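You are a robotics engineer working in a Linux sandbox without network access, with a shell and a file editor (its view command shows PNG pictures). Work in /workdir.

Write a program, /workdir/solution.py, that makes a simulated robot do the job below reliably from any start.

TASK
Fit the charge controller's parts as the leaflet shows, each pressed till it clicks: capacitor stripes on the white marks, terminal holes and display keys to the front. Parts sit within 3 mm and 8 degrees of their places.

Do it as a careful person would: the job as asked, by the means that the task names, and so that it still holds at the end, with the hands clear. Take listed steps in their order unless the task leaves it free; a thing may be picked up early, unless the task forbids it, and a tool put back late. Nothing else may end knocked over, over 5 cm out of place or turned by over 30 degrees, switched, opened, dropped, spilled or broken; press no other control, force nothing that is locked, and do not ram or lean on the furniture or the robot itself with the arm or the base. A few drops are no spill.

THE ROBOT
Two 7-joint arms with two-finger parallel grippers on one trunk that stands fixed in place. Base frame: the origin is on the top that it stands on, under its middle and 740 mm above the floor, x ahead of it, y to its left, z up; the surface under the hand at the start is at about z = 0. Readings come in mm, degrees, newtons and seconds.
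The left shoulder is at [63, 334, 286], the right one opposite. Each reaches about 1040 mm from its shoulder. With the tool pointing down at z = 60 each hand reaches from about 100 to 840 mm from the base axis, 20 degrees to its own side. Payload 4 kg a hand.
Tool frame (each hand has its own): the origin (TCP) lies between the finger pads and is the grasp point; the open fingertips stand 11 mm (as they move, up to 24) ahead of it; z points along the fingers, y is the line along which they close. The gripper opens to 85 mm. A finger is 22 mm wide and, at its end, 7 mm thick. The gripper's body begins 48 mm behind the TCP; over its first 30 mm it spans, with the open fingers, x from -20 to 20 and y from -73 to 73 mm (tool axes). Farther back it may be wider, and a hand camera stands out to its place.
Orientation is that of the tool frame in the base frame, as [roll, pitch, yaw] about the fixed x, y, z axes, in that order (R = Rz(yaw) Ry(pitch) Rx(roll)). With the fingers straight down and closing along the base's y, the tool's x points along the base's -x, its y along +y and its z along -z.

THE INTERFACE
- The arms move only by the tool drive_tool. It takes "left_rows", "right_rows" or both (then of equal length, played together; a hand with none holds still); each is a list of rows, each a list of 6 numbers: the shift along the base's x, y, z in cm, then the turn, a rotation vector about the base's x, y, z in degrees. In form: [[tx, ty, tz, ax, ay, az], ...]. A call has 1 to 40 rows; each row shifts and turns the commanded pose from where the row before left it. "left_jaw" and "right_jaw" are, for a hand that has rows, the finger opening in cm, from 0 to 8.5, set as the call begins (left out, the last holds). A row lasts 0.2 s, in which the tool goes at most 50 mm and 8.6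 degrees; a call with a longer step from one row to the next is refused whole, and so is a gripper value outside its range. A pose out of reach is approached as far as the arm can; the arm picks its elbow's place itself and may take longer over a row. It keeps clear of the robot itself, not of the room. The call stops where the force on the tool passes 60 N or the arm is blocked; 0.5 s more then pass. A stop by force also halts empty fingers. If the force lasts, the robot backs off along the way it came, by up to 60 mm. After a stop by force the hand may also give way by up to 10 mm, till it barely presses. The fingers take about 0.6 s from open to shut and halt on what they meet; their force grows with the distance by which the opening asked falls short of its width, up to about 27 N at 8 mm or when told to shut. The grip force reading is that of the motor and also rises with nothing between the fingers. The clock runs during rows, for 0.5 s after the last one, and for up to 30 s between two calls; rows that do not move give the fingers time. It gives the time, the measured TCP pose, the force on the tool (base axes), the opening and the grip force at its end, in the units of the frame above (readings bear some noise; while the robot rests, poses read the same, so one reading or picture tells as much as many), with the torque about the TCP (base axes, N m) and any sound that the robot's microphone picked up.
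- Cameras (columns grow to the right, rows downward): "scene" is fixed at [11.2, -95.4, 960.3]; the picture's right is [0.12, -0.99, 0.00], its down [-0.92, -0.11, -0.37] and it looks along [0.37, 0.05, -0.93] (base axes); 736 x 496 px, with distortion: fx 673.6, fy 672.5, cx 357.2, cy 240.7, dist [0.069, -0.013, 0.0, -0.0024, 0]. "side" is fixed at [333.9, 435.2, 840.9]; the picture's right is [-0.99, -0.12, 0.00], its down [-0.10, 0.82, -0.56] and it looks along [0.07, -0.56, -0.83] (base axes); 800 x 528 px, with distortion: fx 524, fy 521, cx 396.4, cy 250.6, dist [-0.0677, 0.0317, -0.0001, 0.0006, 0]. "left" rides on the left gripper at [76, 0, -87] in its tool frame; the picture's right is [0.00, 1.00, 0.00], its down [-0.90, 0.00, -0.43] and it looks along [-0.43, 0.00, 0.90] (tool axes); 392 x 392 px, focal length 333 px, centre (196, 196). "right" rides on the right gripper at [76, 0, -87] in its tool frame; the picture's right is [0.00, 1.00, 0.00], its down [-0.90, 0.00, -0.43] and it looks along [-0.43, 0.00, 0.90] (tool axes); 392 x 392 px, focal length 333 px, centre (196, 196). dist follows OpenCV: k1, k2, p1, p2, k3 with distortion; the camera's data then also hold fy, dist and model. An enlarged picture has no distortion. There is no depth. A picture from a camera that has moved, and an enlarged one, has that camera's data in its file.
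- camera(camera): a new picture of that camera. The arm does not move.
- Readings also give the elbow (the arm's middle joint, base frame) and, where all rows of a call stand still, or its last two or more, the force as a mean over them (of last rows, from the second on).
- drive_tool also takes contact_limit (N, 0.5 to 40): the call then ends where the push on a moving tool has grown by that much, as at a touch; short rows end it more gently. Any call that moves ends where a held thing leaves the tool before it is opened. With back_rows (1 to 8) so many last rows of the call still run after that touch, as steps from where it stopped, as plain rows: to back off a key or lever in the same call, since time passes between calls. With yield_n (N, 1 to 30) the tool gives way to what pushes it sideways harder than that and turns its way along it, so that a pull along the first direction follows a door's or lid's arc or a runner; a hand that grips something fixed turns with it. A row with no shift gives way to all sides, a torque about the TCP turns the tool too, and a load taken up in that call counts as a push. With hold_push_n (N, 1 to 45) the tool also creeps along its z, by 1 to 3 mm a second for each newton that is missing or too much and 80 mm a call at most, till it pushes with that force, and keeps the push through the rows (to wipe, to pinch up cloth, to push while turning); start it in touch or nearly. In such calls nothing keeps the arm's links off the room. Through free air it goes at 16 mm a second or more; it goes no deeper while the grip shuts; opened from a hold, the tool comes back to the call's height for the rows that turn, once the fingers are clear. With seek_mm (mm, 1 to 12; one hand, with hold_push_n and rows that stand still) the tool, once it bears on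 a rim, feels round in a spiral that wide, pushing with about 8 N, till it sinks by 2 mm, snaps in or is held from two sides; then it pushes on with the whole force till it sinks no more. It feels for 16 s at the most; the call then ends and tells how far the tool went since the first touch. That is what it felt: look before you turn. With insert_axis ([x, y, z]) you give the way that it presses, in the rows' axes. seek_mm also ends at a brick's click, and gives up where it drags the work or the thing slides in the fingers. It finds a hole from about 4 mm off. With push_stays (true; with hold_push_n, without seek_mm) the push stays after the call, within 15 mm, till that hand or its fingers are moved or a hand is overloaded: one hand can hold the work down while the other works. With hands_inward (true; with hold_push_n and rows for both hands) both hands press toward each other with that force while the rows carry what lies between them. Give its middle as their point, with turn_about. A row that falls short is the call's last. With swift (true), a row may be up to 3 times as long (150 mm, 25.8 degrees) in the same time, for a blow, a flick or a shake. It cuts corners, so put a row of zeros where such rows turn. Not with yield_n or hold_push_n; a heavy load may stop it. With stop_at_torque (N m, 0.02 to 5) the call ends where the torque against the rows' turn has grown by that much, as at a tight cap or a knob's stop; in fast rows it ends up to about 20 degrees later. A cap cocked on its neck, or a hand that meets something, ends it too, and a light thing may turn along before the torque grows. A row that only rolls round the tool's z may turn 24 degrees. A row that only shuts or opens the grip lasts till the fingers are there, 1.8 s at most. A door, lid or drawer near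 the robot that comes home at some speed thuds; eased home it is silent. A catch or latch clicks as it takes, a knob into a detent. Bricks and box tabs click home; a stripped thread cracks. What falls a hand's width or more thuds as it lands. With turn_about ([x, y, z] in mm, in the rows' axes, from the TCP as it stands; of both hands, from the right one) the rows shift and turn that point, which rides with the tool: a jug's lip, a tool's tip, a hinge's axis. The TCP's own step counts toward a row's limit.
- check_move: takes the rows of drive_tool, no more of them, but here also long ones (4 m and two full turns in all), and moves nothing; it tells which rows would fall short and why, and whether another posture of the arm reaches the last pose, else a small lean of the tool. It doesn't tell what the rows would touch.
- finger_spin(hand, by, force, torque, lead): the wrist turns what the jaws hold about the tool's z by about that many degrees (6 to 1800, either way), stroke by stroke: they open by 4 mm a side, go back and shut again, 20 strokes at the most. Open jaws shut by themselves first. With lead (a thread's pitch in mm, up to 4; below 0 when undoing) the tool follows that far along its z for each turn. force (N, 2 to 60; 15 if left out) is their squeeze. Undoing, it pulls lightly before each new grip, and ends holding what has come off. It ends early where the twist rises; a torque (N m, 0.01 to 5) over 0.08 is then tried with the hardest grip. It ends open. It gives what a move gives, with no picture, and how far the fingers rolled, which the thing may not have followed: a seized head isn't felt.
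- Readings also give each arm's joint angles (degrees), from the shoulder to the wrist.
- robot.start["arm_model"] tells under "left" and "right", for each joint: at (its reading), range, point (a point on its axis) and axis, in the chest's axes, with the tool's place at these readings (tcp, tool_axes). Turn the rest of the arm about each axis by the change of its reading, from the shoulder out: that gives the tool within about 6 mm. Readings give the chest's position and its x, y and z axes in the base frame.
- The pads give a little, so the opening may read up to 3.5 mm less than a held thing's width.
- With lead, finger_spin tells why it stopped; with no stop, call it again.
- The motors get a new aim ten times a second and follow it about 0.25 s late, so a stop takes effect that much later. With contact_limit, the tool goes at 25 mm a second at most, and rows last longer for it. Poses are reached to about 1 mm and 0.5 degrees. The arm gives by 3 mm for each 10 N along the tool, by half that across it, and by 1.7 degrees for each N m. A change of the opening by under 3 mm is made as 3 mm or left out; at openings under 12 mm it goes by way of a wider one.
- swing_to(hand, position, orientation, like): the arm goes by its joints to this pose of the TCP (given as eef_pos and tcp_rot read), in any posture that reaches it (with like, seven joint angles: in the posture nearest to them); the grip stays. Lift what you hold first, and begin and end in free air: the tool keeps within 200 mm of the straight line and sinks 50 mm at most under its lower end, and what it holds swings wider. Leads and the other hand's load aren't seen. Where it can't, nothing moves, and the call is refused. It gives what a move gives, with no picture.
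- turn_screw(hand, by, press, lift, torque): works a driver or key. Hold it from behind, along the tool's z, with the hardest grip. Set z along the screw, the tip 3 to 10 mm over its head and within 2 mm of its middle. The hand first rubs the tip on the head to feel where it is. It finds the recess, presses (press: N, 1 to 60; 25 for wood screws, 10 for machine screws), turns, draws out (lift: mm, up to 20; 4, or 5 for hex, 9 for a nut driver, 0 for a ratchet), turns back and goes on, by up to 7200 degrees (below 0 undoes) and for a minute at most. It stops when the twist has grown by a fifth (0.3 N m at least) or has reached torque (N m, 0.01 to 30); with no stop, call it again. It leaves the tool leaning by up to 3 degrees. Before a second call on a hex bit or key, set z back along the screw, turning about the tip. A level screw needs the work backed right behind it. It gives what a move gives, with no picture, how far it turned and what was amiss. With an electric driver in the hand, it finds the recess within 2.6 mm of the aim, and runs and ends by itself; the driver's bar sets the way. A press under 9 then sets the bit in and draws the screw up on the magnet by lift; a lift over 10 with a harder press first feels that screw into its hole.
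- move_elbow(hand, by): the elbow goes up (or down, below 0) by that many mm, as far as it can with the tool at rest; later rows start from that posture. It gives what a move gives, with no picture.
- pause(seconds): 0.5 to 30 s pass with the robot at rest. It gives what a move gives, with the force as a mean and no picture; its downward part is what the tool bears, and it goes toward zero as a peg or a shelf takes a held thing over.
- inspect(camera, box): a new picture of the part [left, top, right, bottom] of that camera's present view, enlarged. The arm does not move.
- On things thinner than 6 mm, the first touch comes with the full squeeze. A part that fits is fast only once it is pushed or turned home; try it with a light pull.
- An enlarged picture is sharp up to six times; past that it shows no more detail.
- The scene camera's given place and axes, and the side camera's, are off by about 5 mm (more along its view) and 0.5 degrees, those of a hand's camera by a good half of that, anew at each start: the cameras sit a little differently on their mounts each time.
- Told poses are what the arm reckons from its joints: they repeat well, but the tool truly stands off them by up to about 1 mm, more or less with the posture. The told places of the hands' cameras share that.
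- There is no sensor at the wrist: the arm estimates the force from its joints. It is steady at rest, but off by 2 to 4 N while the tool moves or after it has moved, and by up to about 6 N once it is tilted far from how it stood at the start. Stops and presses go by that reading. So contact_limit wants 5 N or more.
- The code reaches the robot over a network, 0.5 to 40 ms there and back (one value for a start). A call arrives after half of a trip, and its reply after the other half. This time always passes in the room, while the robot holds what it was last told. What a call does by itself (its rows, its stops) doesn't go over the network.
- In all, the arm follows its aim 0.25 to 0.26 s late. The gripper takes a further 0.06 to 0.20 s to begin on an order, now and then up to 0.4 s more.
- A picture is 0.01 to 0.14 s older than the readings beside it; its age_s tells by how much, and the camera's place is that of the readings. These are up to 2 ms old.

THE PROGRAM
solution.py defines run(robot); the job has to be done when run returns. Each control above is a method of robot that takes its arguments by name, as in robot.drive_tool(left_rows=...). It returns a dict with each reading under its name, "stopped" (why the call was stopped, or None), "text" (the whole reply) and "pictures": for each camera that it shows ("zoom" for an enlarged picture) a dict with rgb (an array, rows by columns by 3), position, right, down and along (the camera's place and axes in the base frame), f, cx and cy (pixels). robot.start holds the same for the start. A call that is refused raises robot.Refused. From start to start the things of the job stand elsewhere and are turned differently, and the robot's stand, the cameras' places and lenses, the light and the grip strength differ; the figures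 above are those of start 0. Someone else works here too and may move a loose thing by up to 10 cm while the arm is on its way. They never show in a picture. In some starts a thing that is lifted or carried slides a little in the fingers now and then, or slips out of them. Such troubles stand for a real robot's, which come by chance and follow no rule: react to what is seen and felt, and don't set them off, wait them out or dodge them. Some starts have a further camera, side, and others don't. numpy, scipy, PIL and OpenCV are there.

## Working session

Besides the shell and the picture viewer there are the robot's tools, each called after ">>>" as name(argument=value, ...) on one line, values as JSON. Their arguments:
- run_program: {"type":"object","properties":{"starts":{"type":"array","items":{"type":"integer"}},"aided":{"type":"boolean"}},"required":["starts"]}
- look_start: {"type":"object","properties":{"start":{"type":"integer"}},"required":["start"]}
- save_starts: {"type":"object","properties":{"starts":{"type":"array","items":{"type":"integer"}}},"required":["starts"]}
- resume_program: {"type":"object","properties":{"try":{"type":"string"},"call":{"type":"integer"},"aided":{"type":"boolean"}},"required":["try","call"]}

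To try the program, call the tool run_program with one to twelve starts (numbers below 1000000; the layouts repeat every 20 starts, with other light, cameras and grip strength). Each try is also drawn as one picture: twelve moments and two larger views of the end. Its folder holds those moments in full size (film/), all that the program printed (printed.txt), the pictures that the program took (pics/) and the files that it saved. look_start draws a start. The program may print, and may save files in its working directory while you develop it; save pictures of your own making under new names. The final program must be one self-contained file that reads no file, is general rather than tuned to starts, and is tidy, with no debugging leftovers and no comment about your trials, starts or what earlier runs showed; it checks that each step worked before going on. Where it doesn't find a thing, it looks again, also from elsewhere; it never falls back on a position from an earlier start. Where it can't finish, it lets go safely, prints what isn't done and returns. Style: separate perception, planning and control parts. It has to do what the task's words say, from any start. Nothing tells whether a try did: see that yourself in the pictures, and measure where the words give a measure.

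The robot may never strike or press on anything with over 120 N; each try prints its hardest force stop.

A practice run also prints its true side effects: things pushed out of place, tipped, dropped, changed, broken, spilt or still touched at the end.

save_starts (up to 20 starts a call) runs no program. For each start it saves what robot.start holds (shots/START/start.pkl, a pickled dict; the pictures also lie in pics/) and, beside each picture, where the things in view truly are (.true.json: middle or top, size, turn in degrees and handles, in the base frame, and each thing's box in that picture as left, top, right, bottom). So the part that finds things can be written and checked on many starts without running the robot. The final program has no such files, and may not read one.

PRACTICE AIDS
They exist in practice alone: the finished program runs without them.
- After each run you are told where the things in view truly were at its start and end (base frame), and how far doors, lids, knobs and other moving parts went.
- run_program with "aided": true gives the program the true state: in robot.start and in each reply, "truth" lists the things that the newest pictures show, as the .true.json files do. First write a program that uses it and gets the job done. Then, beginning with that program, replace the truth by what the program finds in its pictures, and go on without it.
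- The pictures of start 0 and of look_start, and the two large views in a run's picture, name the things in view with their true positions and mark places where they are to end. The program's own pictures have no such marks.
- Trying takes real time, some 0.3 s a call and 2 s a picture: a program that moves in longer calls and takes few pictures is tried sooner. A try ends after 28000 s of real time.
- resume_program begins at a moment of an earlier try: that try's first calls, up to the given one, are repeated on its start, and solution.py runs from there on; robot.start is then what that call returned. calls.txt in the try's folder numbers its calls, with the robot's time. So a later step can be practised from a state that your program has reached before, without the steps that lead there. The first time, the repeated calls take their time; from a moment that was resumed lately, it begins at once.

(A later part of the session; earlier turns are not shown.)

>>> run_program(starts=[90,91,92,93,94,95,96,97,98,99,102,107], aided=true)

```text
start 90: the program ran to its end; ended at 1345 s after 674 calls; force stops 0; side effects: none; picture: runs/023_start90/film.png
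truly, at the start (base frame, mm): red fuse middle [308.0, -316.0, 15.0], turned -101.0 degrees; yellow fuse middle [178.0, 126.0, 15.0], turned -53.0 degrees; buzzer middle [317.0, -267.0, 15.0], turned -101.0 degrees; display module middle [353.0, -376.0, 14.0], turned -101.0 degrees; green terminal block middle [209.0, 87.0, 15.0], turned 127.0 degrees; grey terminal block middle [222.0, 160.0, 15.0], turned -53.0 degrees; blue terminal block middle [148.0, 166.0, 15.0], turned -53.0 degrees; menu knob middle [299.0, -365.0, 20.0], turned -101.0 degrees; relay middle [192.0, 199.0, 21.0], turned -53.0 degrees; relay middle [252.0, 120.0, 21.0], turned 127.0 degrees; ring choke middle [371.0, -277.0, 24.0], turned -101.0 degrees; heat sink middle [416.0, -337.0, 25.0], turned -101.0 degrees; heat sink middle [407.0, -386.0, 25.0], turned -101.0 degrees; capacitor middle [235.0, 233.0, 25.0], turned -53.0 degrees; capacitor middle [266.0, 193.0, 25.0], turned 127.0 degrees; capacitor middle [426.0, -288.0, 25.0], turned -101.0 degrees
truly, at the end (base frame, mm): red fuse middle [295.0, -65.0, 43.0], turned -90.0 degrees; yellow fuse middle [295.0, -94.0, 43.0], turned -90.0 degrees; buzzer middle [295.0, -118.0, 33.0], turned -90.0 degrees; display module middle [337.0, -123.0, 40.0], turned -90.0 degrees; green terminal block middle [295.0, 21.0, 43.0], turned -90.0 degrees; grey terminal block middle [295.0, -7.0, 43.0], turned -90.0 degrees; blue terminal block middle [295.0, -34.0, 43.0], turned -90.0 degrees; menu knob middle [295.0, -143.0, 48.0], turned -90.0 degrees; relay middle [337.0, 12.0, 39.0], turned -90.0 degrees; relay middle [337.0, -30.0, 39.0], turned -90.0 degrees; ring choke middle [337.0, -71.0, 42.0], turned 90.0 degrees; heat sink middle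 [377.0, -86.0, 43.0], turned 90.0 degrees; heat sink middle [377.0, -127.0, 43.0], turned -90.0 degrees; capacitor middle [377.0, 19.0, 43.0], turned -90.0 degrees; capacitor middle [377.0, -13.0, 43.0], turned -85.0 degrees; capacitor middle [377.0, -43.0, 43.0], turned -90.0 degrees
inject relay [252. 121.  98.]
relay: it slipped out of the fingers
inject relay [329. -17. 125.]
relay: it slipped out of the fingers
inject ring choke [ 347. -135.  125.]
ring choke: it slipped out of the fingers
inject ring choke [ 349. -216.   40.]
ring choke: it slipped out of the fingers
inject heat sink [ 407. -384.   49.]
heat sink: it slipped out of the fingers
inject capacitor [265. 194.  47.]
capacitor: it slipped out of the fingers
All parts are fitted.
clicked 16 rim 9 calls 673 refused 1

start 91: the program ran to its end; ended at 1083 s after 573 calls; force stops 0; side effects: none; picture: runs/023_start91/film.png
truly, at the start (base frame, mm): red fuse middle [243.0, -298.0, 15.0], turned -86.0 degrees; yellow fuse middle [279.0, 194.0, 15.0], turned -105.0 degrees; buzzer middle [240.0, -248.0, 15.0], turned -86.0 degrees; display module middle [301.0, -345.0, 14.0], turned -86.0 degrees; green terminal block middle [266.0, 146.0, 15.0], turned 75.0 degrees; grey terminal block middle [332.0, 179.0, 15.0], turned -105.0 degrees; blue terminal block middle [293.0, 242.0, 15.0], turned -105.0 degrees; menu knob middle [246.0, -348.0, 20.0], turned -86.0 degrees; relay middle [346.0, 227.0, 21.0], turned -105.0 degrees; relay middle [319.0, 131.0, 21.0], turned 75.0 degrees; ring choke middle [295.0, -245.0, 24.0], turned -86.0 degrees; heat sink middle [353.0, -291.0, 25.0], turned -86.0 degrees; heat sink middle [356.0, -341.0, 25.0], turned -86.0 degrees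; capacitor middle [399.0, 213.0, 25.0], turned -105.0 degrees; capacitor middle [385.0, 165.0, 25.0], turned 75.0 degrees; capacitor middle [350.0, -241.0, 25.0], turned -86.0 degrees
truly, at the end (base frame, mm): red fuse middle [295.0, -65.0, 43.0], turned -90.0 degrees; yellow fuse middle [295.0, -94.0, 43.0], turned 90.0 degrees; buzzer middle [295.0, -118.0, 33.0], turned -90.0 degrees; display module middle [337.0, -123.0, 40.0], turned -90.0 degrees; green terminal block middle [295.0, 20.0, 43.0], turned -90.0 degrees; grey terminal block middle [295.0, -7.0, 43.0], turned -90.0 degrees; blue terminal block middle [295.0, -34.0, 43.0], turned -90.0 degrees; menu knob middle [295.0, -143.0, 48.0], turned -90.0 degrees; relay middle [337.0, 12.0, 39.0], turned -90.0 degrees; relay middle [337.0, -30.0, 39.0], turned -90.0 degrees; ring choke middle [337.0, -71.0, 42.0], turned 90.0 degrees; heat sink middle [377.0, -86.0, 43.0], turned -90.0 degrees; heat sink middle [377.0, -127.0, 43.0], turned 90.0 degrees; capacitor middle [377.0, 18.0, 43.0], turned -90.0 degrees; capacitor middle [377.0, -12.0, 43.0], turned -90.0 degrees; capacitor middle [377.0, -44.0, 43.0], turned -90.0 degrees
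inject red fuse [ 243. -290.   46.]
red fuse: it slipped out of the fingers
inject green terminal block [280.  89. 125.]
green terminal block: it slipped out of the fingers
inject blue terminal block [293. 243.  42.]
blue terminal block: it slipped out of the fingers
inject relay [339.  60. 125.]
relay: it slipped out of the fingers
All parts are fitted.
clicked 16 rim 8 calls 573 refused 0

start 92: the program ran to its end; ended at 1008 s after 527 calls; force stops 0; side effects: none; picture: runs/023_start92/film.png
truly, at the start (base frame, mm): red fuse middle [344.0, -292.0, 15.0], turned -120.0 degrees; yellow fuse middle [348.0, 190.0, 15.0], turned -75.0 degrees; buzzer middle [369.0, -249.0, 15.0], turned -120.0 degrees; display module middle [367.0, -363.0, 14.0], turned -120.0 degrees; green terminal block middle [361.0, 142.0, 15.0], turned 105.0 degrees; grey terminal block middle [401.0, 204.0, 15.0], turned -75.0 degrees; blue terminal block middle [334.0, 238.0, 15.0], turned -75.0 degrees; menu knob middle [319.0, -336.0, 20.0], turned -120.0 degrees; relay middle [387.0, 253.0, 21.0], turned -75.0 degrees; relay middle [414.0, 156.0, 21.0], turned 105.0 degrees; ring choke middle [416.0, -276.0, 24.0], turned -120.0 degrees; heat sink middle [439.0, -347.0, 25.0], turned -120.0 degrees; heat sink middle [414.0, -390.0, 25.0], turned -120.0 degrees; capacitor middle [440.0, 267.0, 25.0], turned -75.0 degrees; capacitor middle [454.0, 219.0, 25.0], turned 105.0 degrees; capacitor middle [464.0, -303.0, 25.0], turned -120.0 degrees
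truly, at the end (base frame, mm): red fuse middle [295.0, -65.0, 43.0], turned -90.0 degrees; yellow fuse middle [295.0, -94.0, 43.0], turned -90.0 degrees; buzzer middle [295.0, -118.0, 33.0], turned -90.0 degrees; display module middle [337.0, -123.0, 40.0], turned -90.0 degrees; green terminal block middle [295.0, 21.0, 43.0], turned -90.0 degrees; grey terminal block middle [295.0, -7.0, 43.0], turned -90.0 degrees; blue terminal block middle [295.0, -33.0, 43.0], turned -90.0 degrees; menu knob middle [295.0, -142.0, 48.0], turned -90.0 degrees; relay middle [337.0, 12.0, 39.0], turned -90.0 degrees; relay middle [337.0, -30.0, 39.0], turned -90.0 degrees; ring choke middle [337.0, -72.0, 42.0], turned -90.0 degrees; heat sink middle [377.0, -85.0, 43.0], turned -90.0 degrees; heat sink middle [377.0, -127.0, 43.0], turned -90.0 degrees; capacitor middle [377.0, 18.0, 43.0], turned -90.0 degrees; capacitor middle [377.0, -13.0, 43.0], turned -91.0 degrees; capacitor middle [377.0, -43.0, 43.0], turned -90.0 degrees
inject red fuse [ 344. -292.   44.]
red fuse: it slipped out of the fingers
inject green terminal block [306.  39. 125.]
green terminal block: it slipped out of the fingers
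inject heat sink [ 401. -309.  125.]
heat sink: it slipped out of the fingers
All parts are fitted.
clicked 16 rim 11 calls 527 refused 0

start 93: the program ran to its end; ended at 2413 s after 1067 calls; force stops 0; side effects: none; picture: runs/023_start93/film.png
truly, at the start (base frame, mm): red fuse middle [237.0, -277.0, 15.0], turned -129.0 degrees; yellow fuse middle [210.0, 147.0, 15.0], turned -83.0 degrees; buzzer middle [269.0, -238.0, 15.0], turned -129.0 degrees; display module middle [248.0, -350.0, 14.0], turned -129.0 degrees; green terminal block middle [216.0, 98.0, 15.0], turned 97.0 degrees; grey terminal block middle [264.0, 154.0, 15.0], turned -83.0 degrees; blue terminal block middle [203.0, 197.0, 15.0], turned -83.0 degrees; menu knob middle [206.0, -315.0, 20.0], turned -129.0 degrees; relay middle [258.0, 204.0, 21.0], turned -83.0 degrees; relay middle [270.0, 105.0, 21.0], turned 97.0 degrees; ring choke middle [312.0, -273.0, 24.0], turned -129.0 degrees; heat sink middle [322.0, -346.0, 25.0], turned -129.0 degrees; heat sink middle [291.0, -385.0, 25.0], turned -129.0 degrees; capacitor middle [312.0, 211.0, 25.0], turned -83.0 degrees; capacitor middle [319.0, 161.0, 25.0], turned 97.0 degrees; capacitor middle [354.0, -307.0, 25.0], turned -129.0 degrees
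truly, at the end (base frame, mm): red fuse middle [295.0, -65.0, 43.0], turned -90.0 degrees; yellow fuse middle [295.0, -94.0, 43.0], turned -90.0 degrees; buzzer middle [295.0, -118.0, 33.0], turned -90.0 degrees; display module middle [337.0, -123.0, 40.0], turned -90.0 degrees; green terminal block middle [295.0, 21.0, 43.0], turned -90.0 degrees; grey terminal block middle [295.0, -6.0, 43.0], turned -90.0 degrees; blue terminal block middle [295.0, -33.0, 43.0], turned -90.0 degrees; menu knob middle [295.0, -142.0, 48.0], turned -91.0 degrees; relay middle [337.0, 13.0, 39.0], turned -90.0 degrees; relay middle [337.0, -29.0, 39.0], turned -90.0 degrees; ring choke middle [337.0, -71.0, 42.0], turned 90.0 degrees; heat sink middle [377.0, -85.0, 43.0], turned -90.0 degrees; heat sink middle [377.0, -127.0, 43.0], turned -90.0 degrees; capacitor middle [377.0, 19.0, 43.0], turned -90.0 degrees; capacitor middle [377.0, -12.0, 43.0], turned -91.0 degrees; capacitor middle [377.0, -43.0, 43.0], turned -90.0 degrees
yellow fuse: it slipped out of the fingers
yellow fuse: the arm was stopped on its way up
inject green terminal block [261.  54. 125.]
green terminal block: it slipped out of the fingers
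green terminal block: it slipped out of the fingers
green terminal block: it is not between the fingers
inject grey terminal block [263. 155.  76.]
grey terminal block: it slipped out of the fingers
inject relay [270. 105. 117.]
relay: it slipped out of the fingers
inject ring choke [ 314. -249.  125.]
ring choke: it slipped out of the fingers
inject capacitor [311. 211. 105.]
capacitor: it slipped out of the fingers
inject capacitor [351.  62. 125.]
capacitor: it slipped out of the fingers
capacitor: it does not go in
All parts are fitted.
clicked 16 rim 23 calls 1067 refused 0

start 94: the program ran to its end; ended at 3058 s after 1344 calls; force stops 1, the hardest at 60 N; side effects: none; picture: runs/023_start94/film.png
truly, at the start (base frame, mm): red fuse middle [244.0, -304.0, 15.0], turned -88.0 degrees; yellow fuse middle [246.0, 168.0, 15.0], turned -54.0 degrees; buzzer middle [242.0, -254.0, 15.0], turned -88.0 degrees; display module middle [301.0, -352.0, 14.0], turned -88.0 degrees; green terminal block middle [275.0, 128.0, 15.0], turned 126.0 degrees; grey terminal block middle [290.0, 201.0, 15.0], turned -54.0 degrees; blue terminal block middle [216.0, 209.0, 15.0], turned -54.0 degrees; menu knob middle [246.0, -354.0, 20.0], turned -88.0 degrees; relay middle [261.0, 241.0, 21.0], turned -54.0 degrees; relay middle [320.0, 160.0, 21.0], turned 126.0 degrees; ring choke middle [297.0, -252.0, 24.0], turned -88.0 degrees; heat sink middle [354.0, -300.0, 25.0], turned -88.0 degrees; heat sink middle [356.0, -350.0, 25.0], turned -88.0 degrees; capacitor middle [306.0, 274.0, 25.0], turned -54.0 degrees; capacitor middle [335.0, 233.0, 25.0], turned 126.0 degrees; capacitor middle [352.0, -250.0, 25.0], turned -88.0 degrees
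truly, at the end (base frame, mm): red fuse middle [295.0, -65.0, 43.0], turned -90.0 degrees; yellow fuse middle [295.0, -94.0, 43.0], turned -90.0 degrees; buzzer middle [295.0, -118.0, 33.0], turned -90.0 degrees; display module middle [337.0, -124.0, 40.0], turned -90.0 degrees; green terminal block middle [295.0, 21.0, 43.0], turned -90.0 degrees; grey terminal block middle [295.0, -7.0, 43.0], turned -89.0 degrees; blue terminal block middle [295.0, -34.0, 43.0], turned -90.0 degrees; menu knob middle [295.0, -142.0, 48.0], turned -16.0 degrees; relay middle [337.0, 12.0, 39.0], turned -90.0 degrees; relay middle [337.0, -30.0, 39.0], turned -90.0 degrees; ring choke middle [337.0, -71.0, 42.0], turned -90.0 degrees; heat sink middle [377.0, -85.0, 43.0], turned -90.0 degrees; heat sink middle [377.0, -127.0, 43.0], turned 90.0 degrees; capacitor middle [377.0, 19.0, 43.0], turned -89.0 degrees; capacitor middle [377.0, -13.0, 43.0], turned -90.0 degrees; capacitor middle [377.0, -44.0, 43.0], turned -91.0 degrees
inject red fuse [ 248. -273.  124.]
red fuse: it slipped out of the fingers
red fuse: the fingers did not get hold of it
red fuse: the arm was stopped on its way up
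red fuse: the arm was stopped on its way up
red fuse: the fingers did not get hold of it
red fuse: the arm was stopped on its way up
red fuse: the arm was stopped on its way up
inject display module [ 311. -280.  125.]
display module: it slipped out of the fingers
display module: the fingers did not get hold of it
display module: the arm finds no way there
inject grey terminal block [291. 141. 124.]
grey terminal block: it slipped out of the fingers
grey terminal block: it is not between the fingers
grey terminal block: the fingers did not get hold of it
grey terminal block: the fingers did not get hold of it
grey terminal block: the fingers did not get hold of it
grey terminal block: the fingers did not get hold of it
grey terminal block: the fingers did not get hold of it
inject menu knob [ 249. -347.  125.]
menu knob: it slipped out of the fingers
inject relay [328.  59. 125.]
relay: it slipped out of the fingers
inject ring choke [332. -82. 125.]
ring choke: it slipped out of the fingers
ring choke: the fingers did not get hold of it
ring choke: it slipped out of the fingers
ring choke: the fingers met something
ring choke: the fingers met something
heat sink: it is not in its place
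All parts are fitted.
clicked 16 rim 11 calls 1341 refused 3

start 95: the program ran to its end; ended at 1523 s after 678 calls; force stops 0; side effects: none; picture: runs/023_start95/film.png
truly, at the start (base frame, mm): red fuse middle [203.0, -312.0, 15.0], turned -90.0 degrees; yellow fuse middle [203.0, 149.0, 15.0], turned -59.0 degrees; buzzer middle [202.0, -262.0, 15.0], turned -90.0 degrees; display module middle [258.0, -362.0, 14.0], turned -90.0 degrees; green terminal block middle [229.0, 106.0, 15.0], turned 121.0 degrees; grey terminal block middle [250.0, 177.0, 15.0], turned -59.0 degrees; blue terminal block middle [177.0, 191.0, 15.0], turned -59.0 degrees; menu knob middle [203.0, -362.0, 20.0], turned -90.0 degrees; relay middle [224.0, 220.0, 21.0], turned -59.0 degrees; relay middle [276.0, 134.0, 21.0], turned 121.0 degrees; ring choke middle [257.0, -262.0, 24.0], turned -90.0 degrees; heat sink middle [313.0, -311.0, 25.0], turned -90.0 degrees; heat sink middle [313.0, -361.0, 25.0], turned -90.0 degrees; capacitor middle [272.0, 248.0, 25.0], turned -59.0 degrees; capacitor middle [297.0, 205.0, 25.0], turned 121.0 degrees; capacitor middle [312.0, -261.0, 25.0], turned -90.0 degrees
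truly, at the end (base frame, mm): red fuse middle [295.0, -65.0, 43.0], turned -90.0 degrees; yellow fuse middle [295.0, -94.0, 43.0], turned -90.0 degrees; buzzer middle [295.0, -119.0, 33.0], turned -90.0 degrees; display module middle [337.0, -123.0, 40.0], turned -90.0 degrees; green terminal block middle [295.0, 21.0, 43.0], turned -90.0 degrees; grey terminal block middle [295.0, -6.0, 43.0], turned -90.0 degrees; blue terminal block middle [295.0, -33.0, 43.0], turned -90.0 degrees; menu knob middle [295.0, -142.0, 48.0], turned -84.0 degrees; relay middle [337.0, 12.0, 39.0], turned -90.0 degrees; relay middle [337.0, -30.0, 39.0], turned -90.0 degrees; ring choke middle [337.0, -71.0, 42.0], turned -90.0 degrees; heat sink middle [377.0, -86.0, 43.0], turned 90.0 degrees; heat sink middle [377.0, -128.0, 43.0], turned 90.0 degrees; capacitor middle [377.0, 18.0, 43.0], turned -90.0 degrees; capacitor middle [377.0, -13.0, 43.0], turned -90.0 degrees; capacitor middle [377.0, -43.0, 43.0], turned -90.0 degrees
inject buzzer [ 255. -179.  125.]
buzzer: it slipped out of the fingers
inject menu knob [ 244. -279.  125.]
menu knob: it slipped out of the fingers
inject relay [226. 216.  46.]
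relay: it slipped out of the fingers
All parts are fitted.
clicked 16 rim 10 calls 677 refused 1

start 96: the program ran to its end; ended at 1176 s after 588 calls; force stops 0; side effects: none; picture: runs/023_start96/film.png
truly, at the start (base frame, mm): red fuse middle [289.0, -286.0, 15.0], turned -93.0 degrees; yellow fuse middle [235.0, 206.0, 15.0], turned -91.0 degrees; buzzer middle [292.0, -236.0, 15.0], turned -93.0 degrees; display module middle [341.0, -339.0, 14.0], turned -93.0 degrees; green terminal block middle [234.0, 156.0, 15.0], turned 89.0 degrees; grey terminal block middle [290.0, 205.0, 15.0], turned -91.0 degrees; blue terminal block middle [236.0, 256.0, 15.0], turned -91.0 degrees; menu knob middle [286.0, -335.0, 20.0], turned -93.0 degrees; relay middle [291.0, 255.0, 21.0], turned -91.0 degrees; relay middle [289.0, 155.0, 21.0], turned 89.0 degrees; ring choke middle [347.0, -239.0, 24.0], turned -93.0 degrees; heat sink middle [399.0, -292.0, 25.0], turned -93.0 degrees; heat sink middle [396.0, -342.0, 25.0], turned -93.0 degrees; capacitor middle [346.0, 254.0, 25.0], turned -91.0 degrees; capacitor middle [345.0, 204.0, 25.0], turned 89.0 degrees; capacitor middle [402.0, -242.0, 25.0], turned -93.0 degrees
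truly, at the end (base frame, mm): red fuse middle [295.0, -65.0, 43.0], turned 90.0 degrees; yellow fuse middle [295.0, -94.0, 43.0], turned -90.0 degrees; buzzer middle [295.0, -119.0, 33.0], turned -90.0 degrees; display module middle [337.0, -123.0, 40.0], turned -90.0 degrees; green terminal block middle [295.0, 21.0, 43.0], turned -90.0 degrees; grey terminal block middle [295.0, -6.0, 43.0], turned -90.0 degrees; blue terminal block middle [295.0, -34.0, 43.0], turned -90.0 degrees; menu knob middle [295.0, -142.0, 48.0], turned -91.0 degrees; relay middle [337.0, 12.0, 39.0], turned -90.0 degrees; relay middle [337.0, -30.0, 39.0], turned -90.0 degrees; ring choke middle [337.0, -71.0, 42.0], turned -90.0 degrees; heat sink middle [377.0, -86.0, 43.0], turned -90.0 degrees; heat sink middle [377.0, -128.0, 43.0], turned -90.0 degrees; capacitor middle [377.0, 18.0, 43.0], turned -90.0 degrees; capacitor middle [377.0, -13.0, 43.0], turned -90.0 degrees; capacitor middle [377.0, -43.0, 43.0], turned -91.0 degrees
inject red fuse [ 289. -268.  125.]
red fuse: it slipped out of the fingers
inject red fuse [ 211. -291.  124.]
red fuse: it slipped out of the fingers
inject menu knob [ 288. -332.  119.]
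menu knob: it slipped out of the fingers
inject capacitor [345. 256.  52.]
capacitor: it slipped out of the fingers
inject capacitor [ 401. -242.  107.]
capacitor: it slipped out of the fingers
All parts are fitted.
clicked 16 rim 6 calls 588 refused 0

start 97: the program ran to its end; ended at 1832 s after 848 calls; force stops 0; side effects: none; picture: runs/023_start97/film.png
truly, at the start (base frame, mm): red fuse middle [214.0, -332.0, 15.0], turned -63.0 degrees; yellow fuse middle [363.0, 172.0, 15.0], turned -89.0 degrees; buzzer middle [191.0, -288.0, 15.0], turned -63.0 degrees; display module middle [285.0, -352.0, 14.0], turned -63.0 degrees; green terminal block middle [365.0, 122.0, 15.0], turned 91.0 degrees; grey terminal block middle [418.0, 173.0, 15.0], turned -89.0 degrees; blue terminal block middle [362.0, 222.0, 15.0], turned -89.0 degrees; menu knob middle [237.0, -377.0, 20.0], turned -63.0 degrees; relay middle [417.0, 223.0, 21.0], turned -89.0 degrees; relay middle [420.0, 123.0, 21.0], turned 91.0 degrees; ring choke middle [239.0, -263.0, 24.0], turned -63.0 degrees; heat sink middle [311.0, -282.0, 25.0], turned -63.0 degrees; heat sink middle [334.0, -326.0, 25.0], turned -63.0 degrees; capacitor middle [472.0, 225.0, 25.0], turned -89.0 degrees; capacitor middle [473.0, 175.0, 25.0], turned 91.0 degrees; capacitor middle [288.0, -237.0, 25.0], turned -63.0 degrees
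truly, at the end (base frame, mm): red fuse middle [295.0, -66.0, 43.0], turned 90.0 degrees; yellow fuse middle [295.0, -94.0, 43.0], turned -90.0 degrees; buzzer middle [295.0, -118.0, 33.0], turned -90.0 degrees; display module middle [337.0, -123.0, 40.0], turned -88.0 degrees; green terminal block middle [295.0, 21.0, 43.0], turned -90.0 degrees; grey terminal block middle [295.0, -6.0, 43.0], turned -90.0 degrees; blue terminal block middle [295.0, -33.0, 43.0], turned -90.0 degrees; menu knob middle [295.0, -142.0, 48.0], turned 91.0 degrees; relay middle [337.0, 13.0, 39.0], turned -90.0 degrees; relay middle [337.0, -29.0, 39.0], turned -90.0 degrees; ring choke middle [337.0, -71.0, 42.0], turned 90.0 degrees; heat sink middle [377.0, -85.0, 43.0], turned 90.0 degrees; heat sink middle [377.0, -127.0, 43.0], turned 90.0 degrees; capacitor middle [377.0, 19.0, 43.0], turned -90.0 degrees; capacitor middle [377.0, -12.0, 43.0], turned -90.0 degrees; capacitor middle [377.0, -43.0, 43.0], turned -90.0 degrees
inject red fuse [ 274. -147.  124.]
red fuse: it slipped out of the fingers
red fuse: the fingers met something
inject ring choke [335. -63. 125.]
ring choke: it slipped out of the fingers
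inject ring choke [215.  90. 125.]
ring choke: it slipped out of the fingers
heat sink: it is not between the fingers
inject capacitor [393.  22. 125.]
capacitor: it slipped out of the fingers
All parts are fitted.
clicked 16 rim 12 calls 848 refused 0

start 98: the program ran to its end; ended at 2075 s after 910 calls; force stops 0; side effects: none; picture: runs/023_start98/film.png
truly, at the start (base frame, mm): red fuse middle [330.0, -347.0, 15.0], turned -66.0 degrees; yellow fuse middle [263.0, 197.0, 15.0], turned -89.0 degrees; buzzer middle [310.0, -301.0, 15.0], turned -66.0 degrees; display module middle [401.0, -370.0, 14.0], turned -66.0 degrees; green terminal block middle [264.0, 147.0, 15.0], turned 91.0 degrees; grey terminal block middle [318.0, 198.0, 15.0], turned -89.0 degrees; blue terminal block middle [263.0, 247.0, 15.0], turned -89.0 degrees; menu knob middle [351.0, -392.0, 20.0], turned -66.0 degrees; relay middle [318.0, 248.0, 21.0], turned -89.0 degrees; relay middle [319.0, 148.0, 21.0], turned 91.0 degrees; ring choke middle [360.0, -279.0, 24.0], turned -66.0 degrees; heat sink middle [431.0, -302.0, 25.0], turned -66.0 degrees; heat sink middle [451.0, -348.0, 25.0], turned -66.0 degrees; capacitor middle [373.0, 249.0, 25.0], turned -89.0 degrees; capacitor middle [373.0, 199.0, 25.0], turned 91.0 degrees; capacitor middle [411.0, -256.0, 25.0], turned -66.0 degrees
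truly, at the end (base frame, mm): red fuse middle [295.0, -65.0, 43.0], turned 90.0 degrees; yellow fuse middle [295.0, -93.0, 43.0], turned -90.0 degrees; buzzer middle [295.0, -118.0, 33.0], turned -85.0 degrees; display module middle [337.0, -123.0, 40.0], turned -90.0 degrees; green terminal block middle [295.0, 21.0, 43.0], turned -90.0 degrees; grey terminal block middle [295.0, -6.0, 43.0], turned -90.0 degrees; blue terminal block middle [295.0, -33.0, 43.0], turned -90.0 degrees; menu knob middle [295.0, -142.0, 48.0], turned 64.0 degrees; relay middle [337.0, 13.0, 39.0], turned -90.0 degrees; relay middle [337.0, -29.0, 39.0], turned -90.0 degrees; ring choke middle [337.0, -71.0, 42.0], turned 90.0 degrees; heat sink middle [377.0, -85.0, 43.0], turned 90.0 degrees; heat sink middle [377.0, -127.0, 43.0], turned 90.0 degrees; capacitor middle [377.0, 19.0, 43.0], turned -90.0 degrees; capacitor middle [377.0, -12.0, 43.0], turned -90.0 degrees; capacitor middle [377.0, -43.0, 43.0], turned -90.0 degrees
inject yellow fuse [269. 141. 125.]
yellow fuse: it slipped out of the fingers
inject yellow fuse [270.  55. 125.]
yellow fuse: it slipped out of the fingers
inject yellow fuse [ 177. -224.  125.]
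yellow fuse: it slipped out of the fingers
yellow fuse: the fingers did not get hold of it
inject display module [ 341. -147.  124.]
display module: it slipped out of the fingers
inject menu knob [ 320. -257.  125.]
menu knob: it slipped out of the fingers
inject heat sink [ 450. -346.   49.]
heat sink: it slipped out of the fingers
capacitor: it slipped out of the fingers
capacitor: it is not between the fingers
inject capacitor [ 369. -150.  125.]
capacitor: it slipped out of the fingers
All parts are fitted.
clicked 16 rim 8 calls 909 refused 1

start 99: the program ran to its end; ended at 2058 s after 962 calls; force stops 0; side effects: none; picture: runs/023_start99/film.png
truly, at the start (base frame, mm): red fuse middle [339.0, -290.0, 15.0], turned -116.0 degrees; yellow fuse middle [325.0, 174.0, 15.0], turned -70.0 degrees; buzzer middle [362.0, -245.0, 15.0], turned -116.0 degrees; display module middle [367.0, -359.0, 14.0], turned -116.0 degrees; green terminal block middle [341.0, 127.0, 15.0], turned 110.0 degrees; grey terminal block middle [376.0, 193.0, 15.0], turned -70.0 degrees; blue terminal block middle [308.0, 221.0, 15.0], turned -70.0 degrees; menu knob middle [317.0, -335.0, 20.0], turned -116.0 degrees; relay middle [360.0, 240.0, 21.0], turned -70.0 degrees; relay middle [393.0, 146.0, 21.0], turned 110.0 degrees; ring choke middle [411.0, -270.0, 24.0], turned -116.0 degrees; heat sink middle [438.0, -339.0, 25.0], turned -116.0 degrees; heat sink middle [416.0, -384.0, 25.0], turned -116.0 degrees; capacitor middle [411.0, 258.0, 25.0], turned -70.0 degrees; capacitor middle [428.0, 211.0, 25.0], turned 110.0 degrees; capacitor middle [460.0, -294.0, 25.0], turned -116.0 degrees
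truly, at the end (base frame, mm): red fuse middle [295.0, -65.0, 43.0], turned 90.0 degrees; yellow fuse middle [295.0, -94.0, 43.0], turned -90.0 degrees; buzzer middle [295.0, -118.0, 33.0], turned 96.0 degrees; display module middle [337.0, -123.0, 40.0], turned -90.0 degrees; green terminal block middle [295.0, 20.0, 43.0], turned -90.0 degrees; grey terminal block middle [295.0, -7.0, 43.0], turned -90.0 degrees; blue terminal block middle [295.0, -33.0, 43.0], turned -90.0 degrees; menu knob middle [295.0, -142.0, 48.0], turned -90.0 degrees; relay middle [337.0, 12.0, 39.0], turned -90.0 degrees; relay middle [337.0, -30.0, 39.0], turned -90.0 degrees; ring choke middle [337.0, -72.0, 42.0], turned -90.0 degrees; heat sink middle [377.0, -85.0, 43.0], turned -90.0 degrees; heat sink middle [377.0, -128.0, 43.0], turned -90.0 degrees; capacitor middle [377.0, 18.0, 43.0], turned -90.0 degrees; capacitor middle [377.0, -13.0, 43.0], turned -91.0 degrees; capacitor middle [377.0, -43.0, 43.0], turned -90.0 degrees
red fuse: it slipped out of the fingers
inject red fuse [ 339. -289.   40.]
red fuse: it slipped out of the fingers
inject buzzer [ 303. -135.  125.]
buzzer: it slipped out of the fingers
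buzzer: the fingers met something
inject green terminal block [300.  35. 125.]
green terminal block: it slipped out of the fingers
green terminal block: the fingers met something
green terminal block: the fingers met something
green terminal block: the fingers met something
inject capacitor [427. 212.  52.]
capacitor: it slipped out of the fingers
All parts are fitted.
clicked 16 rim 20 calls 962 refused 0

start 102: the program ran to its end; ended at 1844 s after 763 calls; force stops 0; side effects: none; picture: runs/023_start102/film.png
truly, at the start (base frame, mm): red fuse middle [348.0, -311.0, 15.0], turned -73.0 degrees; yellow fuse middle [337.0, 192.0, 15.0], turned -109.0 degrees; buzzer middle [334.0, -263.0, 15.0], turned -73.0 degrees; display module middle [415.0, -343.0, 14.0], turned -73.0 degrees; green terminal block middle [321.0, 145.0, 15.0], turned 71.0 degrees; grey terminal block middle [389.0, 174.0, 15.0], turned -109.0 degrees; blue terminal block middle [353.0, 239.0, 15.0], turned -109.0 degrees; menu knob middle [363.0, -359.0, 20.0], turned -73.0 degrees; relay middle [405.0, 222.0, 21.0], turned -109.0 degrees; relay middle [373.0, 127.0, 21.0], turned 71.0 degrees; ring choke middle [386.0, -247.0, 24.0], turned -73.0 degrees; heat sink middle [453.0, -279.0, 25.0], turned -73.0 degrees; heat sink middle [468.0, -327.0, 25.0], turned -73.0 degrees; capacitor middle [457.0, 204.0, 25.0], turned -109.0 degrees; capacitor middle [441.0, 157.0, 25.0], turned 71.0 degrees; capacitor middle [439.0, -231.0, 25.0], turned -73.0 degrees
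truly, at the end (base frame, mm): red fuse middle [295.0, -65.0, 43.0], turned -90.0 degrees; yellow fuse middle [185.0, 72.0, 3.0], turned -66.0 degrees; buzzer middle [334.0, -263.0, 15.0], turned -73.0 degrees; display module middle [415.0, -343.0, 14.0], turned -73.0 degrees; green terminal block middle [321.0, 145.0, 15.0], turned 72.0 degrees; grey terminal block middle [389.0, 174.0, 15.0], turned -109.0 degrees; blue terminal block middle [353.0, 239.0, 15.0], turned -109.0 degrees; menu knob middle [363.0, -359.0, 20.0], turned -73.0 degrees; relay middle [405.0, 222.0, 21.0], turned -109.0 degrees; relay middle [373.0, 127.0, 21.0], turned 71.0 degrees; ring choke middle [386.0, -247.0, 24.0], turned -73.0 degrees; heat sink middle [453.0, -279.0, 25.0], turned -73.0 degrees; heat sink middle [468.0, -327.0, 25.0], turned -73.0 degrees; capacitor middle [457.0, 204.0, 25.0], turned -109.0 degrees; capacitor middle [441.0, 157.0, 25.0], turned 71.0 degrees; capacitor middle [439.0, -231.0, 25.0], turned -73.0 degrees
inject yellow fuse [328. 130. 125.]
yellow fuse: it slipped out of the fingers
inject yellow fuse [342. 157. 125.]
yellow fuse: it slipped out of the fingers
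yellow fuse: the fingers met something
yellow fuse: it has turned in the fingers
yellow fuse: the fingers met something
yellow fuse: the fingers met something
yellow fuse: the fingers met something
yellow fuse: the fingers met something
yellow fuse: the fingers met something
yellow fuse: the fingers met something
yellow fuse: the fingers met something
yellow fuse: the fingers met something
yellow fuse: the fingers met something
yellow fuse: the fingers met something
yellow fuse: the fingers met something
Stopped: it could not be fitted.
Not fitted: yellow fuse, buzzer, display module, green terminal block, grey terminal block, blue terminal block, menu knob, relay, relay, ring choke, heat sink, heat sink, capacitor, capacitor, capacitor.
clicked 1 rim 2 calls 763 refused 0

start 107: the program ran to its end; ended at 2132 s after 976 calls; force stops 0; side effects: none; picture: runs/023_start107/film.png
truly, at the start (base frame, mm): red fuse middle [282.0, -303.0, 15.0], turned -124.0 degrees; yellow fuse middle [332.0, 160.0, 15.0], turned -51.0 degrees; buzzer middle [309.0, -261.0, 15.0], turned -124.0 degrees; display module middle [300.0, -375.0, 14.0], turned -124.0 degrees; green terminal block middle [363.0, 121.0, 15.0], turned 129.0 degrees; grey terminal block middle [375.0, 194.0, 15.0], turned -51.0 degrees; blue terminal block middle [301.0, 199.0, 15.0], turned -51.0 degrees; menu knob middle [254.0, -345.0, 20.0], turned -124.0 degrees; relay middle [344.0, 233.0, 21.0], turned -51.0 degrees; relay middle [406.0, 155.0, 21.0], turned 129.0 degrees; ring choke middle [355.0, -292.0, 24.0], turned -124.0 degrees; heat sink middle [373.0, -364.0, 25.0], turned -124.0 degrees; heat sink middle [345.0, -406.0, 25.0], turned -124.0 degrees; capacitor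 middle [387.0, 267.0, 25.0], turned -51.0 degrees; capacitor middle [418.0, 228.0, 25.0], turned 129.0 degrees; capacitor middle [401.0, -322.0, 25.0], turned -124.0 degrees
truly, at the end (base frame, mm): red fuse middle [295.0, -65.0, 43.0], turned -90.0 degrees; yellow fuse middle [295.0, -94.0, 43.0], turned -90.0 degrees; buzzer middle [295.0, -118.0, 33.0], turned -90.0 degrees; display module middle [337.0, -123.0, 40.0], turned -90.0 degrees; green terminal block middle [295.0, 21.0, 43.0], turned -90.0 degrees; grey terminal block middle [295.0, -6.0, 43.0], turned -90.0 degrees; blue terminal block middle [295.0, -33.0, 43.0], turned -90.0 degrees; menu knob middle [295.0, -142.0, 48.0], turned -16.0 degrees; relay middle [337.0, 13.0, 39.0], turned -90.0 degrees; relay middle [337.0, -29.0, 39.0], turned -90.0 degrees; ring choke middle [337.0, -71.0, 42.0], turned -90.0 degrees; heat sink middle [377.0, -85.0, 43.0], turned -90.0 degrees; heat sink middle [377.0, -127.0, 43.0], turned -90.0 degrees; capacitor middle [377.0, 19.0, 43.0], turned -89.0 degrees; capacitor middle [377.0, -12.0, 43.0], turned -86.0 degrees; capacitor middle [377.0, -43.0, 43.0], turned -90.0 degrees
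inject yellow fuse [310.  20. 125.]
yellow fuse: it slipped out of the fingers
yellow fuse: the fingers did not get hold of it
yellow fuse: it slipped out of the fingers
inject menu knob [ 285. -198.  125.]
menu knob: it slipped out of the fingers
inject relay [343. 232.  70.]
relay: it slipped out of the fingers
inject heat sink [ 354. -325.  125.]
heat sink: it slipped out of the fingers
inject capacitor [400. 130. 125.]
capacitor: it slipped out of the fingers
All parts are fitted.
clicked 16 rim 7 calls 976 refused 0
```

```bash
cd /workdir; grep "TROUBLE\|INJECT\|^plan\|^loose" runs/023_start102/log.txt | cut -c1-110 | sed -n '2,36p'; grep -B5 "met something" runs/023_start102/log.txt | cut -c1-200 | sed -n '1,6p;8,13p;15,20p;43,48p'
```

```text
plan board left 0.00 0.05 5.00 17.00 [294.54 -94.77  39.84]
INJECT yellow fuse [328.23 129.57 124.77]
TROUBLE it slipped out of the fingers
loose [305.95 334.38   6.85] 178.38 3.61 0.37 0.97 0.14 0.29 0.05
loose [331.26 141.59  24.07] 14.13 71.52 0.68 1.00 0.68 0.42 0.08
plan left tray left 10.00 4.13 19.00 31.11 [337.87 191.    12.01]
INJECT yellow fuse [342.   157.13 124.97]
TROUBLE it slipped out of the fingers
loose [284.73 178.05   2.42] 92.09 -99.88 0.71 1.02 0.91 0.69 0.02
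plan None left 0.00 2.15 19.00 31.07 [182.11 104.26   2.5 ]
loose [188.59 105.38   2.4 ] 87.44 -85.45 0.80 1.00 0.83 0.57 0.03
plan left tray left 65.00 22.44 19.00 31.13 [337.89 191.05  12.03]
TROUBLE the fingers met something
loose [188.6  105.51   2.57] 85.91 -85.95 0.78 0.97 0.84 0.57 0.03
plan left tray left 60.00 25.91 19.00 31.19 [337.99 191.25  12.01]
TROUBLE it has turned in the fingers
loose [182.05 -54.01   2.64] 91.88 38.41 0.81 0.96 0.92 0.64 0.03
plan None left 0.00 1.83 19.00 31.14 [182.7   69.15   2.52]
loose [188.6   71.87   2.59] 89.66 112.54 0.84 1.00 0.80 0.53 0.03
plan left tray left 65.00 24.66 19.00 31.11 [338.15 191.39  12.01]
TROUBLE the fingers met something
loose [188.81  71.86   2.66] 88.91 -67.66 0.74 1.00 0.80 0.52 0.03
plan left tray left 65.00 23.92 19.00 31.13 [338.01 191.38  12.02]
TROUBLE the fingers met something
loose [188.56  72.08   2.33] 90.37 113.00 0.80 1.00 0.80 0.52 0.03
plan None left 0.00 0.38 19.00 31.10 [182.19 103.97   2.5 ]
loose [189.35 105.47   2.32] 87.41 -82.09 0.81 0.98 0.84 0.56 0.03
plan left tray left 65.00 22.42 19.00 31.14 [338.16 191.34  11.99]
TROUBLE the fingers met something
loose [189.4  105.48   2.73] 86.06 97.07 0.80 1.04 0.84 0.56 0.03
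plan left tray left 60.00 26.06 19.00 31.27 [337.76 191.12  12.  ]
TROUBLE the fingers met something
loose [189.45 105.38   2.46] 87.41 97.69 0.84 0.95 0.83 0.57 0.03
plan None left 10.00 12.60 19.00 31.13 [182.27 172.13   2.51]
loose [188.34 171.38   2.2 ] 90.29 -97.47 0.80 1.00 0.89 0.61 0.03
   #166 406.7 l [275.3, 113.8, 125.6] [-179.7, -65.1, -175.6] F[-1.0, -1.1, 2.5] op 31.3/0.1 E324.9 {'left_jaw': 3.1129998469165336}  
   #167 inspect left aim-cam [-0.73 -0.34 -0.38  0.05  0.08 -0.01] bias [ 1.08 -1.37 -0.65]
above [-0.79  0.1  -0.38  0.    0.03 -0.  ] 0.96
   #168 411.6 l [207.7, 109.7, 56.0] [-179.7, -65.1, -175.6] F[-0.2, -0.1, 3.1] op 31.3/0.1 E315.1 {'contact_limit': 15}  
   #169 413.9 l [207.8, 109.3, 24.0] [-180.0, -64.5, -175.4] F[-1.1, -0.5, 2.1] op 31.3/0.1 E309.0 {'contact_limit': 8} stopped in row 9 (left hand): the force on the tool changed by as much as was as
TROUBLE the fingers met something
   #278 670.6 l [269.0, 107.1, 125.3] [-179.9, -65.1, -157.6] F[-0.3, 0.4, 0.9] op 31.3/0.1 E389.9 {'left_jaw': 3.1111170376461494}  
   #279 inspect left aim-cam [-0.53 -0.38 -0.01 -0.04  0.05 -0.01] bias [ 1.06 -1.3  -0.69]
above [ 0.79 -0.08 -0.04  0.    0.12  0.  ] 0.87
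   #280 675.4 l [205.7, 82.0, 57.4] [-179.8, -65.2, -157.6] F[1.0, 0.6, 2.3] op 31.3/0.0 E369.1 {'contact_limit': 15}  
   #281 677.7 l [205.9, 82.2, 28.5] [-180.0, -64.7, -157.4] F[-0.7, 1.5, 1.1] op 31.3/0.0 E366.0 {'contact_limit': 8} stopped in row 9 (left hand): the force on the tool changed by as much as was aske
TROUBLE the fingers met something
   #305 738.4 l [269.1, 106.6, 125.7] [-180.0, -64.9, -157.4] F[0.6, -0.2, 0.7] op 31.5/0.1 E388.1 {'left_jaw': 3.1134758605521573}  
   #306 inspect left aim-cam [-0.69 -0.19 -0.5   0.08  0.09 -0.05] bias [ 1.22 -1.16 -0.72]
above [-0.89  0.17 -0.27 -0.01 -0.26  0.  ] 0.98
   #307 743.3 l [205.9, 81.9, 56.7] [-180.0, -64.9, -157.4] F[-0.1, -0.2, 2.8] op 31.5/0.0 E367.9 {'contact_limit': 15}  
   #308 745.5 l [206.1, 82.4, 28.0] [179.7, -64.4, -157.1] F[1.2, -0.8, 1.7] op 31.5/0.1 E365.0 {'contact_limit': 8} stopped in row 9 (left hand): the force on the tool changed by as much as was asked
TROUBLE the fingers met something
   #518 1251.5 l [269.8, 106.9, 125.7] [179.5, -65.1, -156.6] F[0.3, 0.3, 2.0] op 31.3/0.0 E389.9 {'left_jaw': 3.101306598047755}  
   #519 inspect left aim-cam [-0.48 -0.58 -0.03  0.01  0.1  -0.01] bias [ 1.15 -1.29 -0.78]
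above [ 1.04 -0.21  0.29  0.    0.42  0.01] 0.97
   #520 1256.3 l [206.9, 82.2, 56.9] [179.5, -65.1, -156.1] F[-0.6, 0.0, 1.5] op 31.3/0.0 E371.9 {'contact_limit': 15}  
   #521 1258.4 l [206.8, 82.7, 28.1] [179.5, -64.6, -156.1] F[-1.6, -0.4, 2.2] op 31.3/0.1 E367.9 {'contact_limit': 8} stopped in row 8 (left hand): the force on the tool changed by as much as was ask
TROUBLE the fingers met something
```

```bash
cd /workdir; grep "TROUBLE\|INJECT\|^plan\|^loose" runs/023_start94/log.txt | cut -c1-110 | sed -n '2,16p'; grep -B3 "way up" runs/023_start94/log.txt | cut -c1-230 | head -10; grep -n "60 N\|over 60\|force on the tool pass" runs/023_start94/log.txt | cut -c1-250; grep -B6 "no way there$" runs/023_start94/log.txt | cut -c1-200
```

```text
INJECT red fuse [ 247.95 -273.19  124.29]
TROUBLE it slipped out of the fingers
loose [ 245.3  -278.84   16.11] 92.27 92.51 0.76 1.00 0.89 0.49 0.18
plan None left 10.00 10.47 13.02 37.03 [490.09 210.14   2.5 ]
TROUBLE the fingers did not get hold of it
TROUBLE the arm was stopped on its way up
TROUBLE the arm was stopped on its way up
loose [ 255.09 -279.57   15.91] 93.39 -86.36 0.74 0.96 0.89 0.51 0.18
plan None left 10.00 10.13 13.02 37.03 [489.96 210.23   2.5 ]
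TROUBLE the fingers did not get hold of it
TROUBLE the arm was stopped on its way up
TROUBLE the arm was stopped on its way up
loose [ 195.96 -255.68    8.16] 179.06 -99.68 0.74 1.01 0.73 0.42 0.02
plan None right 60.00 30.00 5.00 17.19 [186.37 -53.61   9.6 ]
loose [184.3  -63.08   9.1 ] 89.33 119.54 0.59 1.03 0.68 0.52 0.03
TROUBLE the fingers did not get hold of it
   #78 189.2 r [300.2, -350.3, 220.7] [-179.8, -0.1, -89.8] F[-0.1, 0.4, -0.5] op 85.3/0.0 E-331.8 SWING to [ 300.2 -350.7  220.7] like [ -3.  -3.  -0. 127.   0.  56. -87.] got [ -9.  -3.  -4. 127.  -0.  56. -85.] E[39.1, -331.8, 
   #79 190.5 l [247.3, -275.4, 99.6] [178.3, -6.2, -86.8] F[4.0, -2.2, -17.4] op 36.8/0.1 E38.9   
TROUBLE the arm was stopped on its way up
   #80 192.3 l [242.7, -270.5, 102.1] [176.8, -3.3, -86.6] F[0.1, -1.7, 0.4] op 36.8/0.1 E33.0  stopped in row 2 (left hand): the arm was blocked (hand on the other arm); the commanded pose is now the measu 
TROUBLE the arm was stopped on its way up
--
TROUBLE the fingers did not get hold of it
   #115 271.6 r [300.0, -350.5, 219.9] [179.8, 0.0, -89.8] F[-0.8, 0.1, -0.7] op 85.3/0.1 E-333.1 SWING to [ 300.1 -350.8  220.6] like [ -3.  -3.  -0. 127.   0.  56. -87.] got [ -9.  -2.  -4. 127.  -0.  56. -84.] E[41.0, -333.1, 7
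   #116 272.9 l [257.5, -276.3, 98.2] [178.7, -6.1, -86.1] F[3.7, -1.4, -16.4] op 36.8/0.1 E36.8   
770:   #581 1389.4 l [135.0, 111.4, 37.8] [-179.9, 5.1, -50.4] F[1.8, -0.3, 4.6] op 0.0/29.7 E146.0 {'left_jaw': 0.0} stopped in row 3 (left hand): the force on the tool passed its limit at 60 N (the readings are from after the  
   #355 855.0 r [320.9, -317.6, 71.3] [-179.9, -0.1, -14.9] F[0.6, 0.4, 0.1] op 56.4/0.0 E-328.1 {'contact_limit': 15}  
   #356 857.3 r [320.3, -317.6, 36.4] [-179.9, -0.1, -14.9] F[-0.4, 0.1, 0.2] op 56.4/0.0 E-325.9 {'contact_limit': 8}  
   #357 inspect right aim-cam [-0.04 -0.14  0.01  0.06  0.1  -0.07] bias [-0.21  0.74 -0.63]
at [ 0.   -0.06  0.34 -0.    0.01 -0.01] 0.78
   #358 859.0 r [320.2, -317.7, 36.2] [180.0, -0.1, -14.9] F[-1.0, -0.6, 0.2] op 28.4/39.3 E-325.9 {'right_jaw': 0.0}  
   #359 860.1 r [319.8, -317.7, 46.0] [-179.9, -0.1, -14.9] F[-0.4, 1.1, -0.2] op 28.4/39.3 E-326.0   
TROUBLE the arm finds no way there
```

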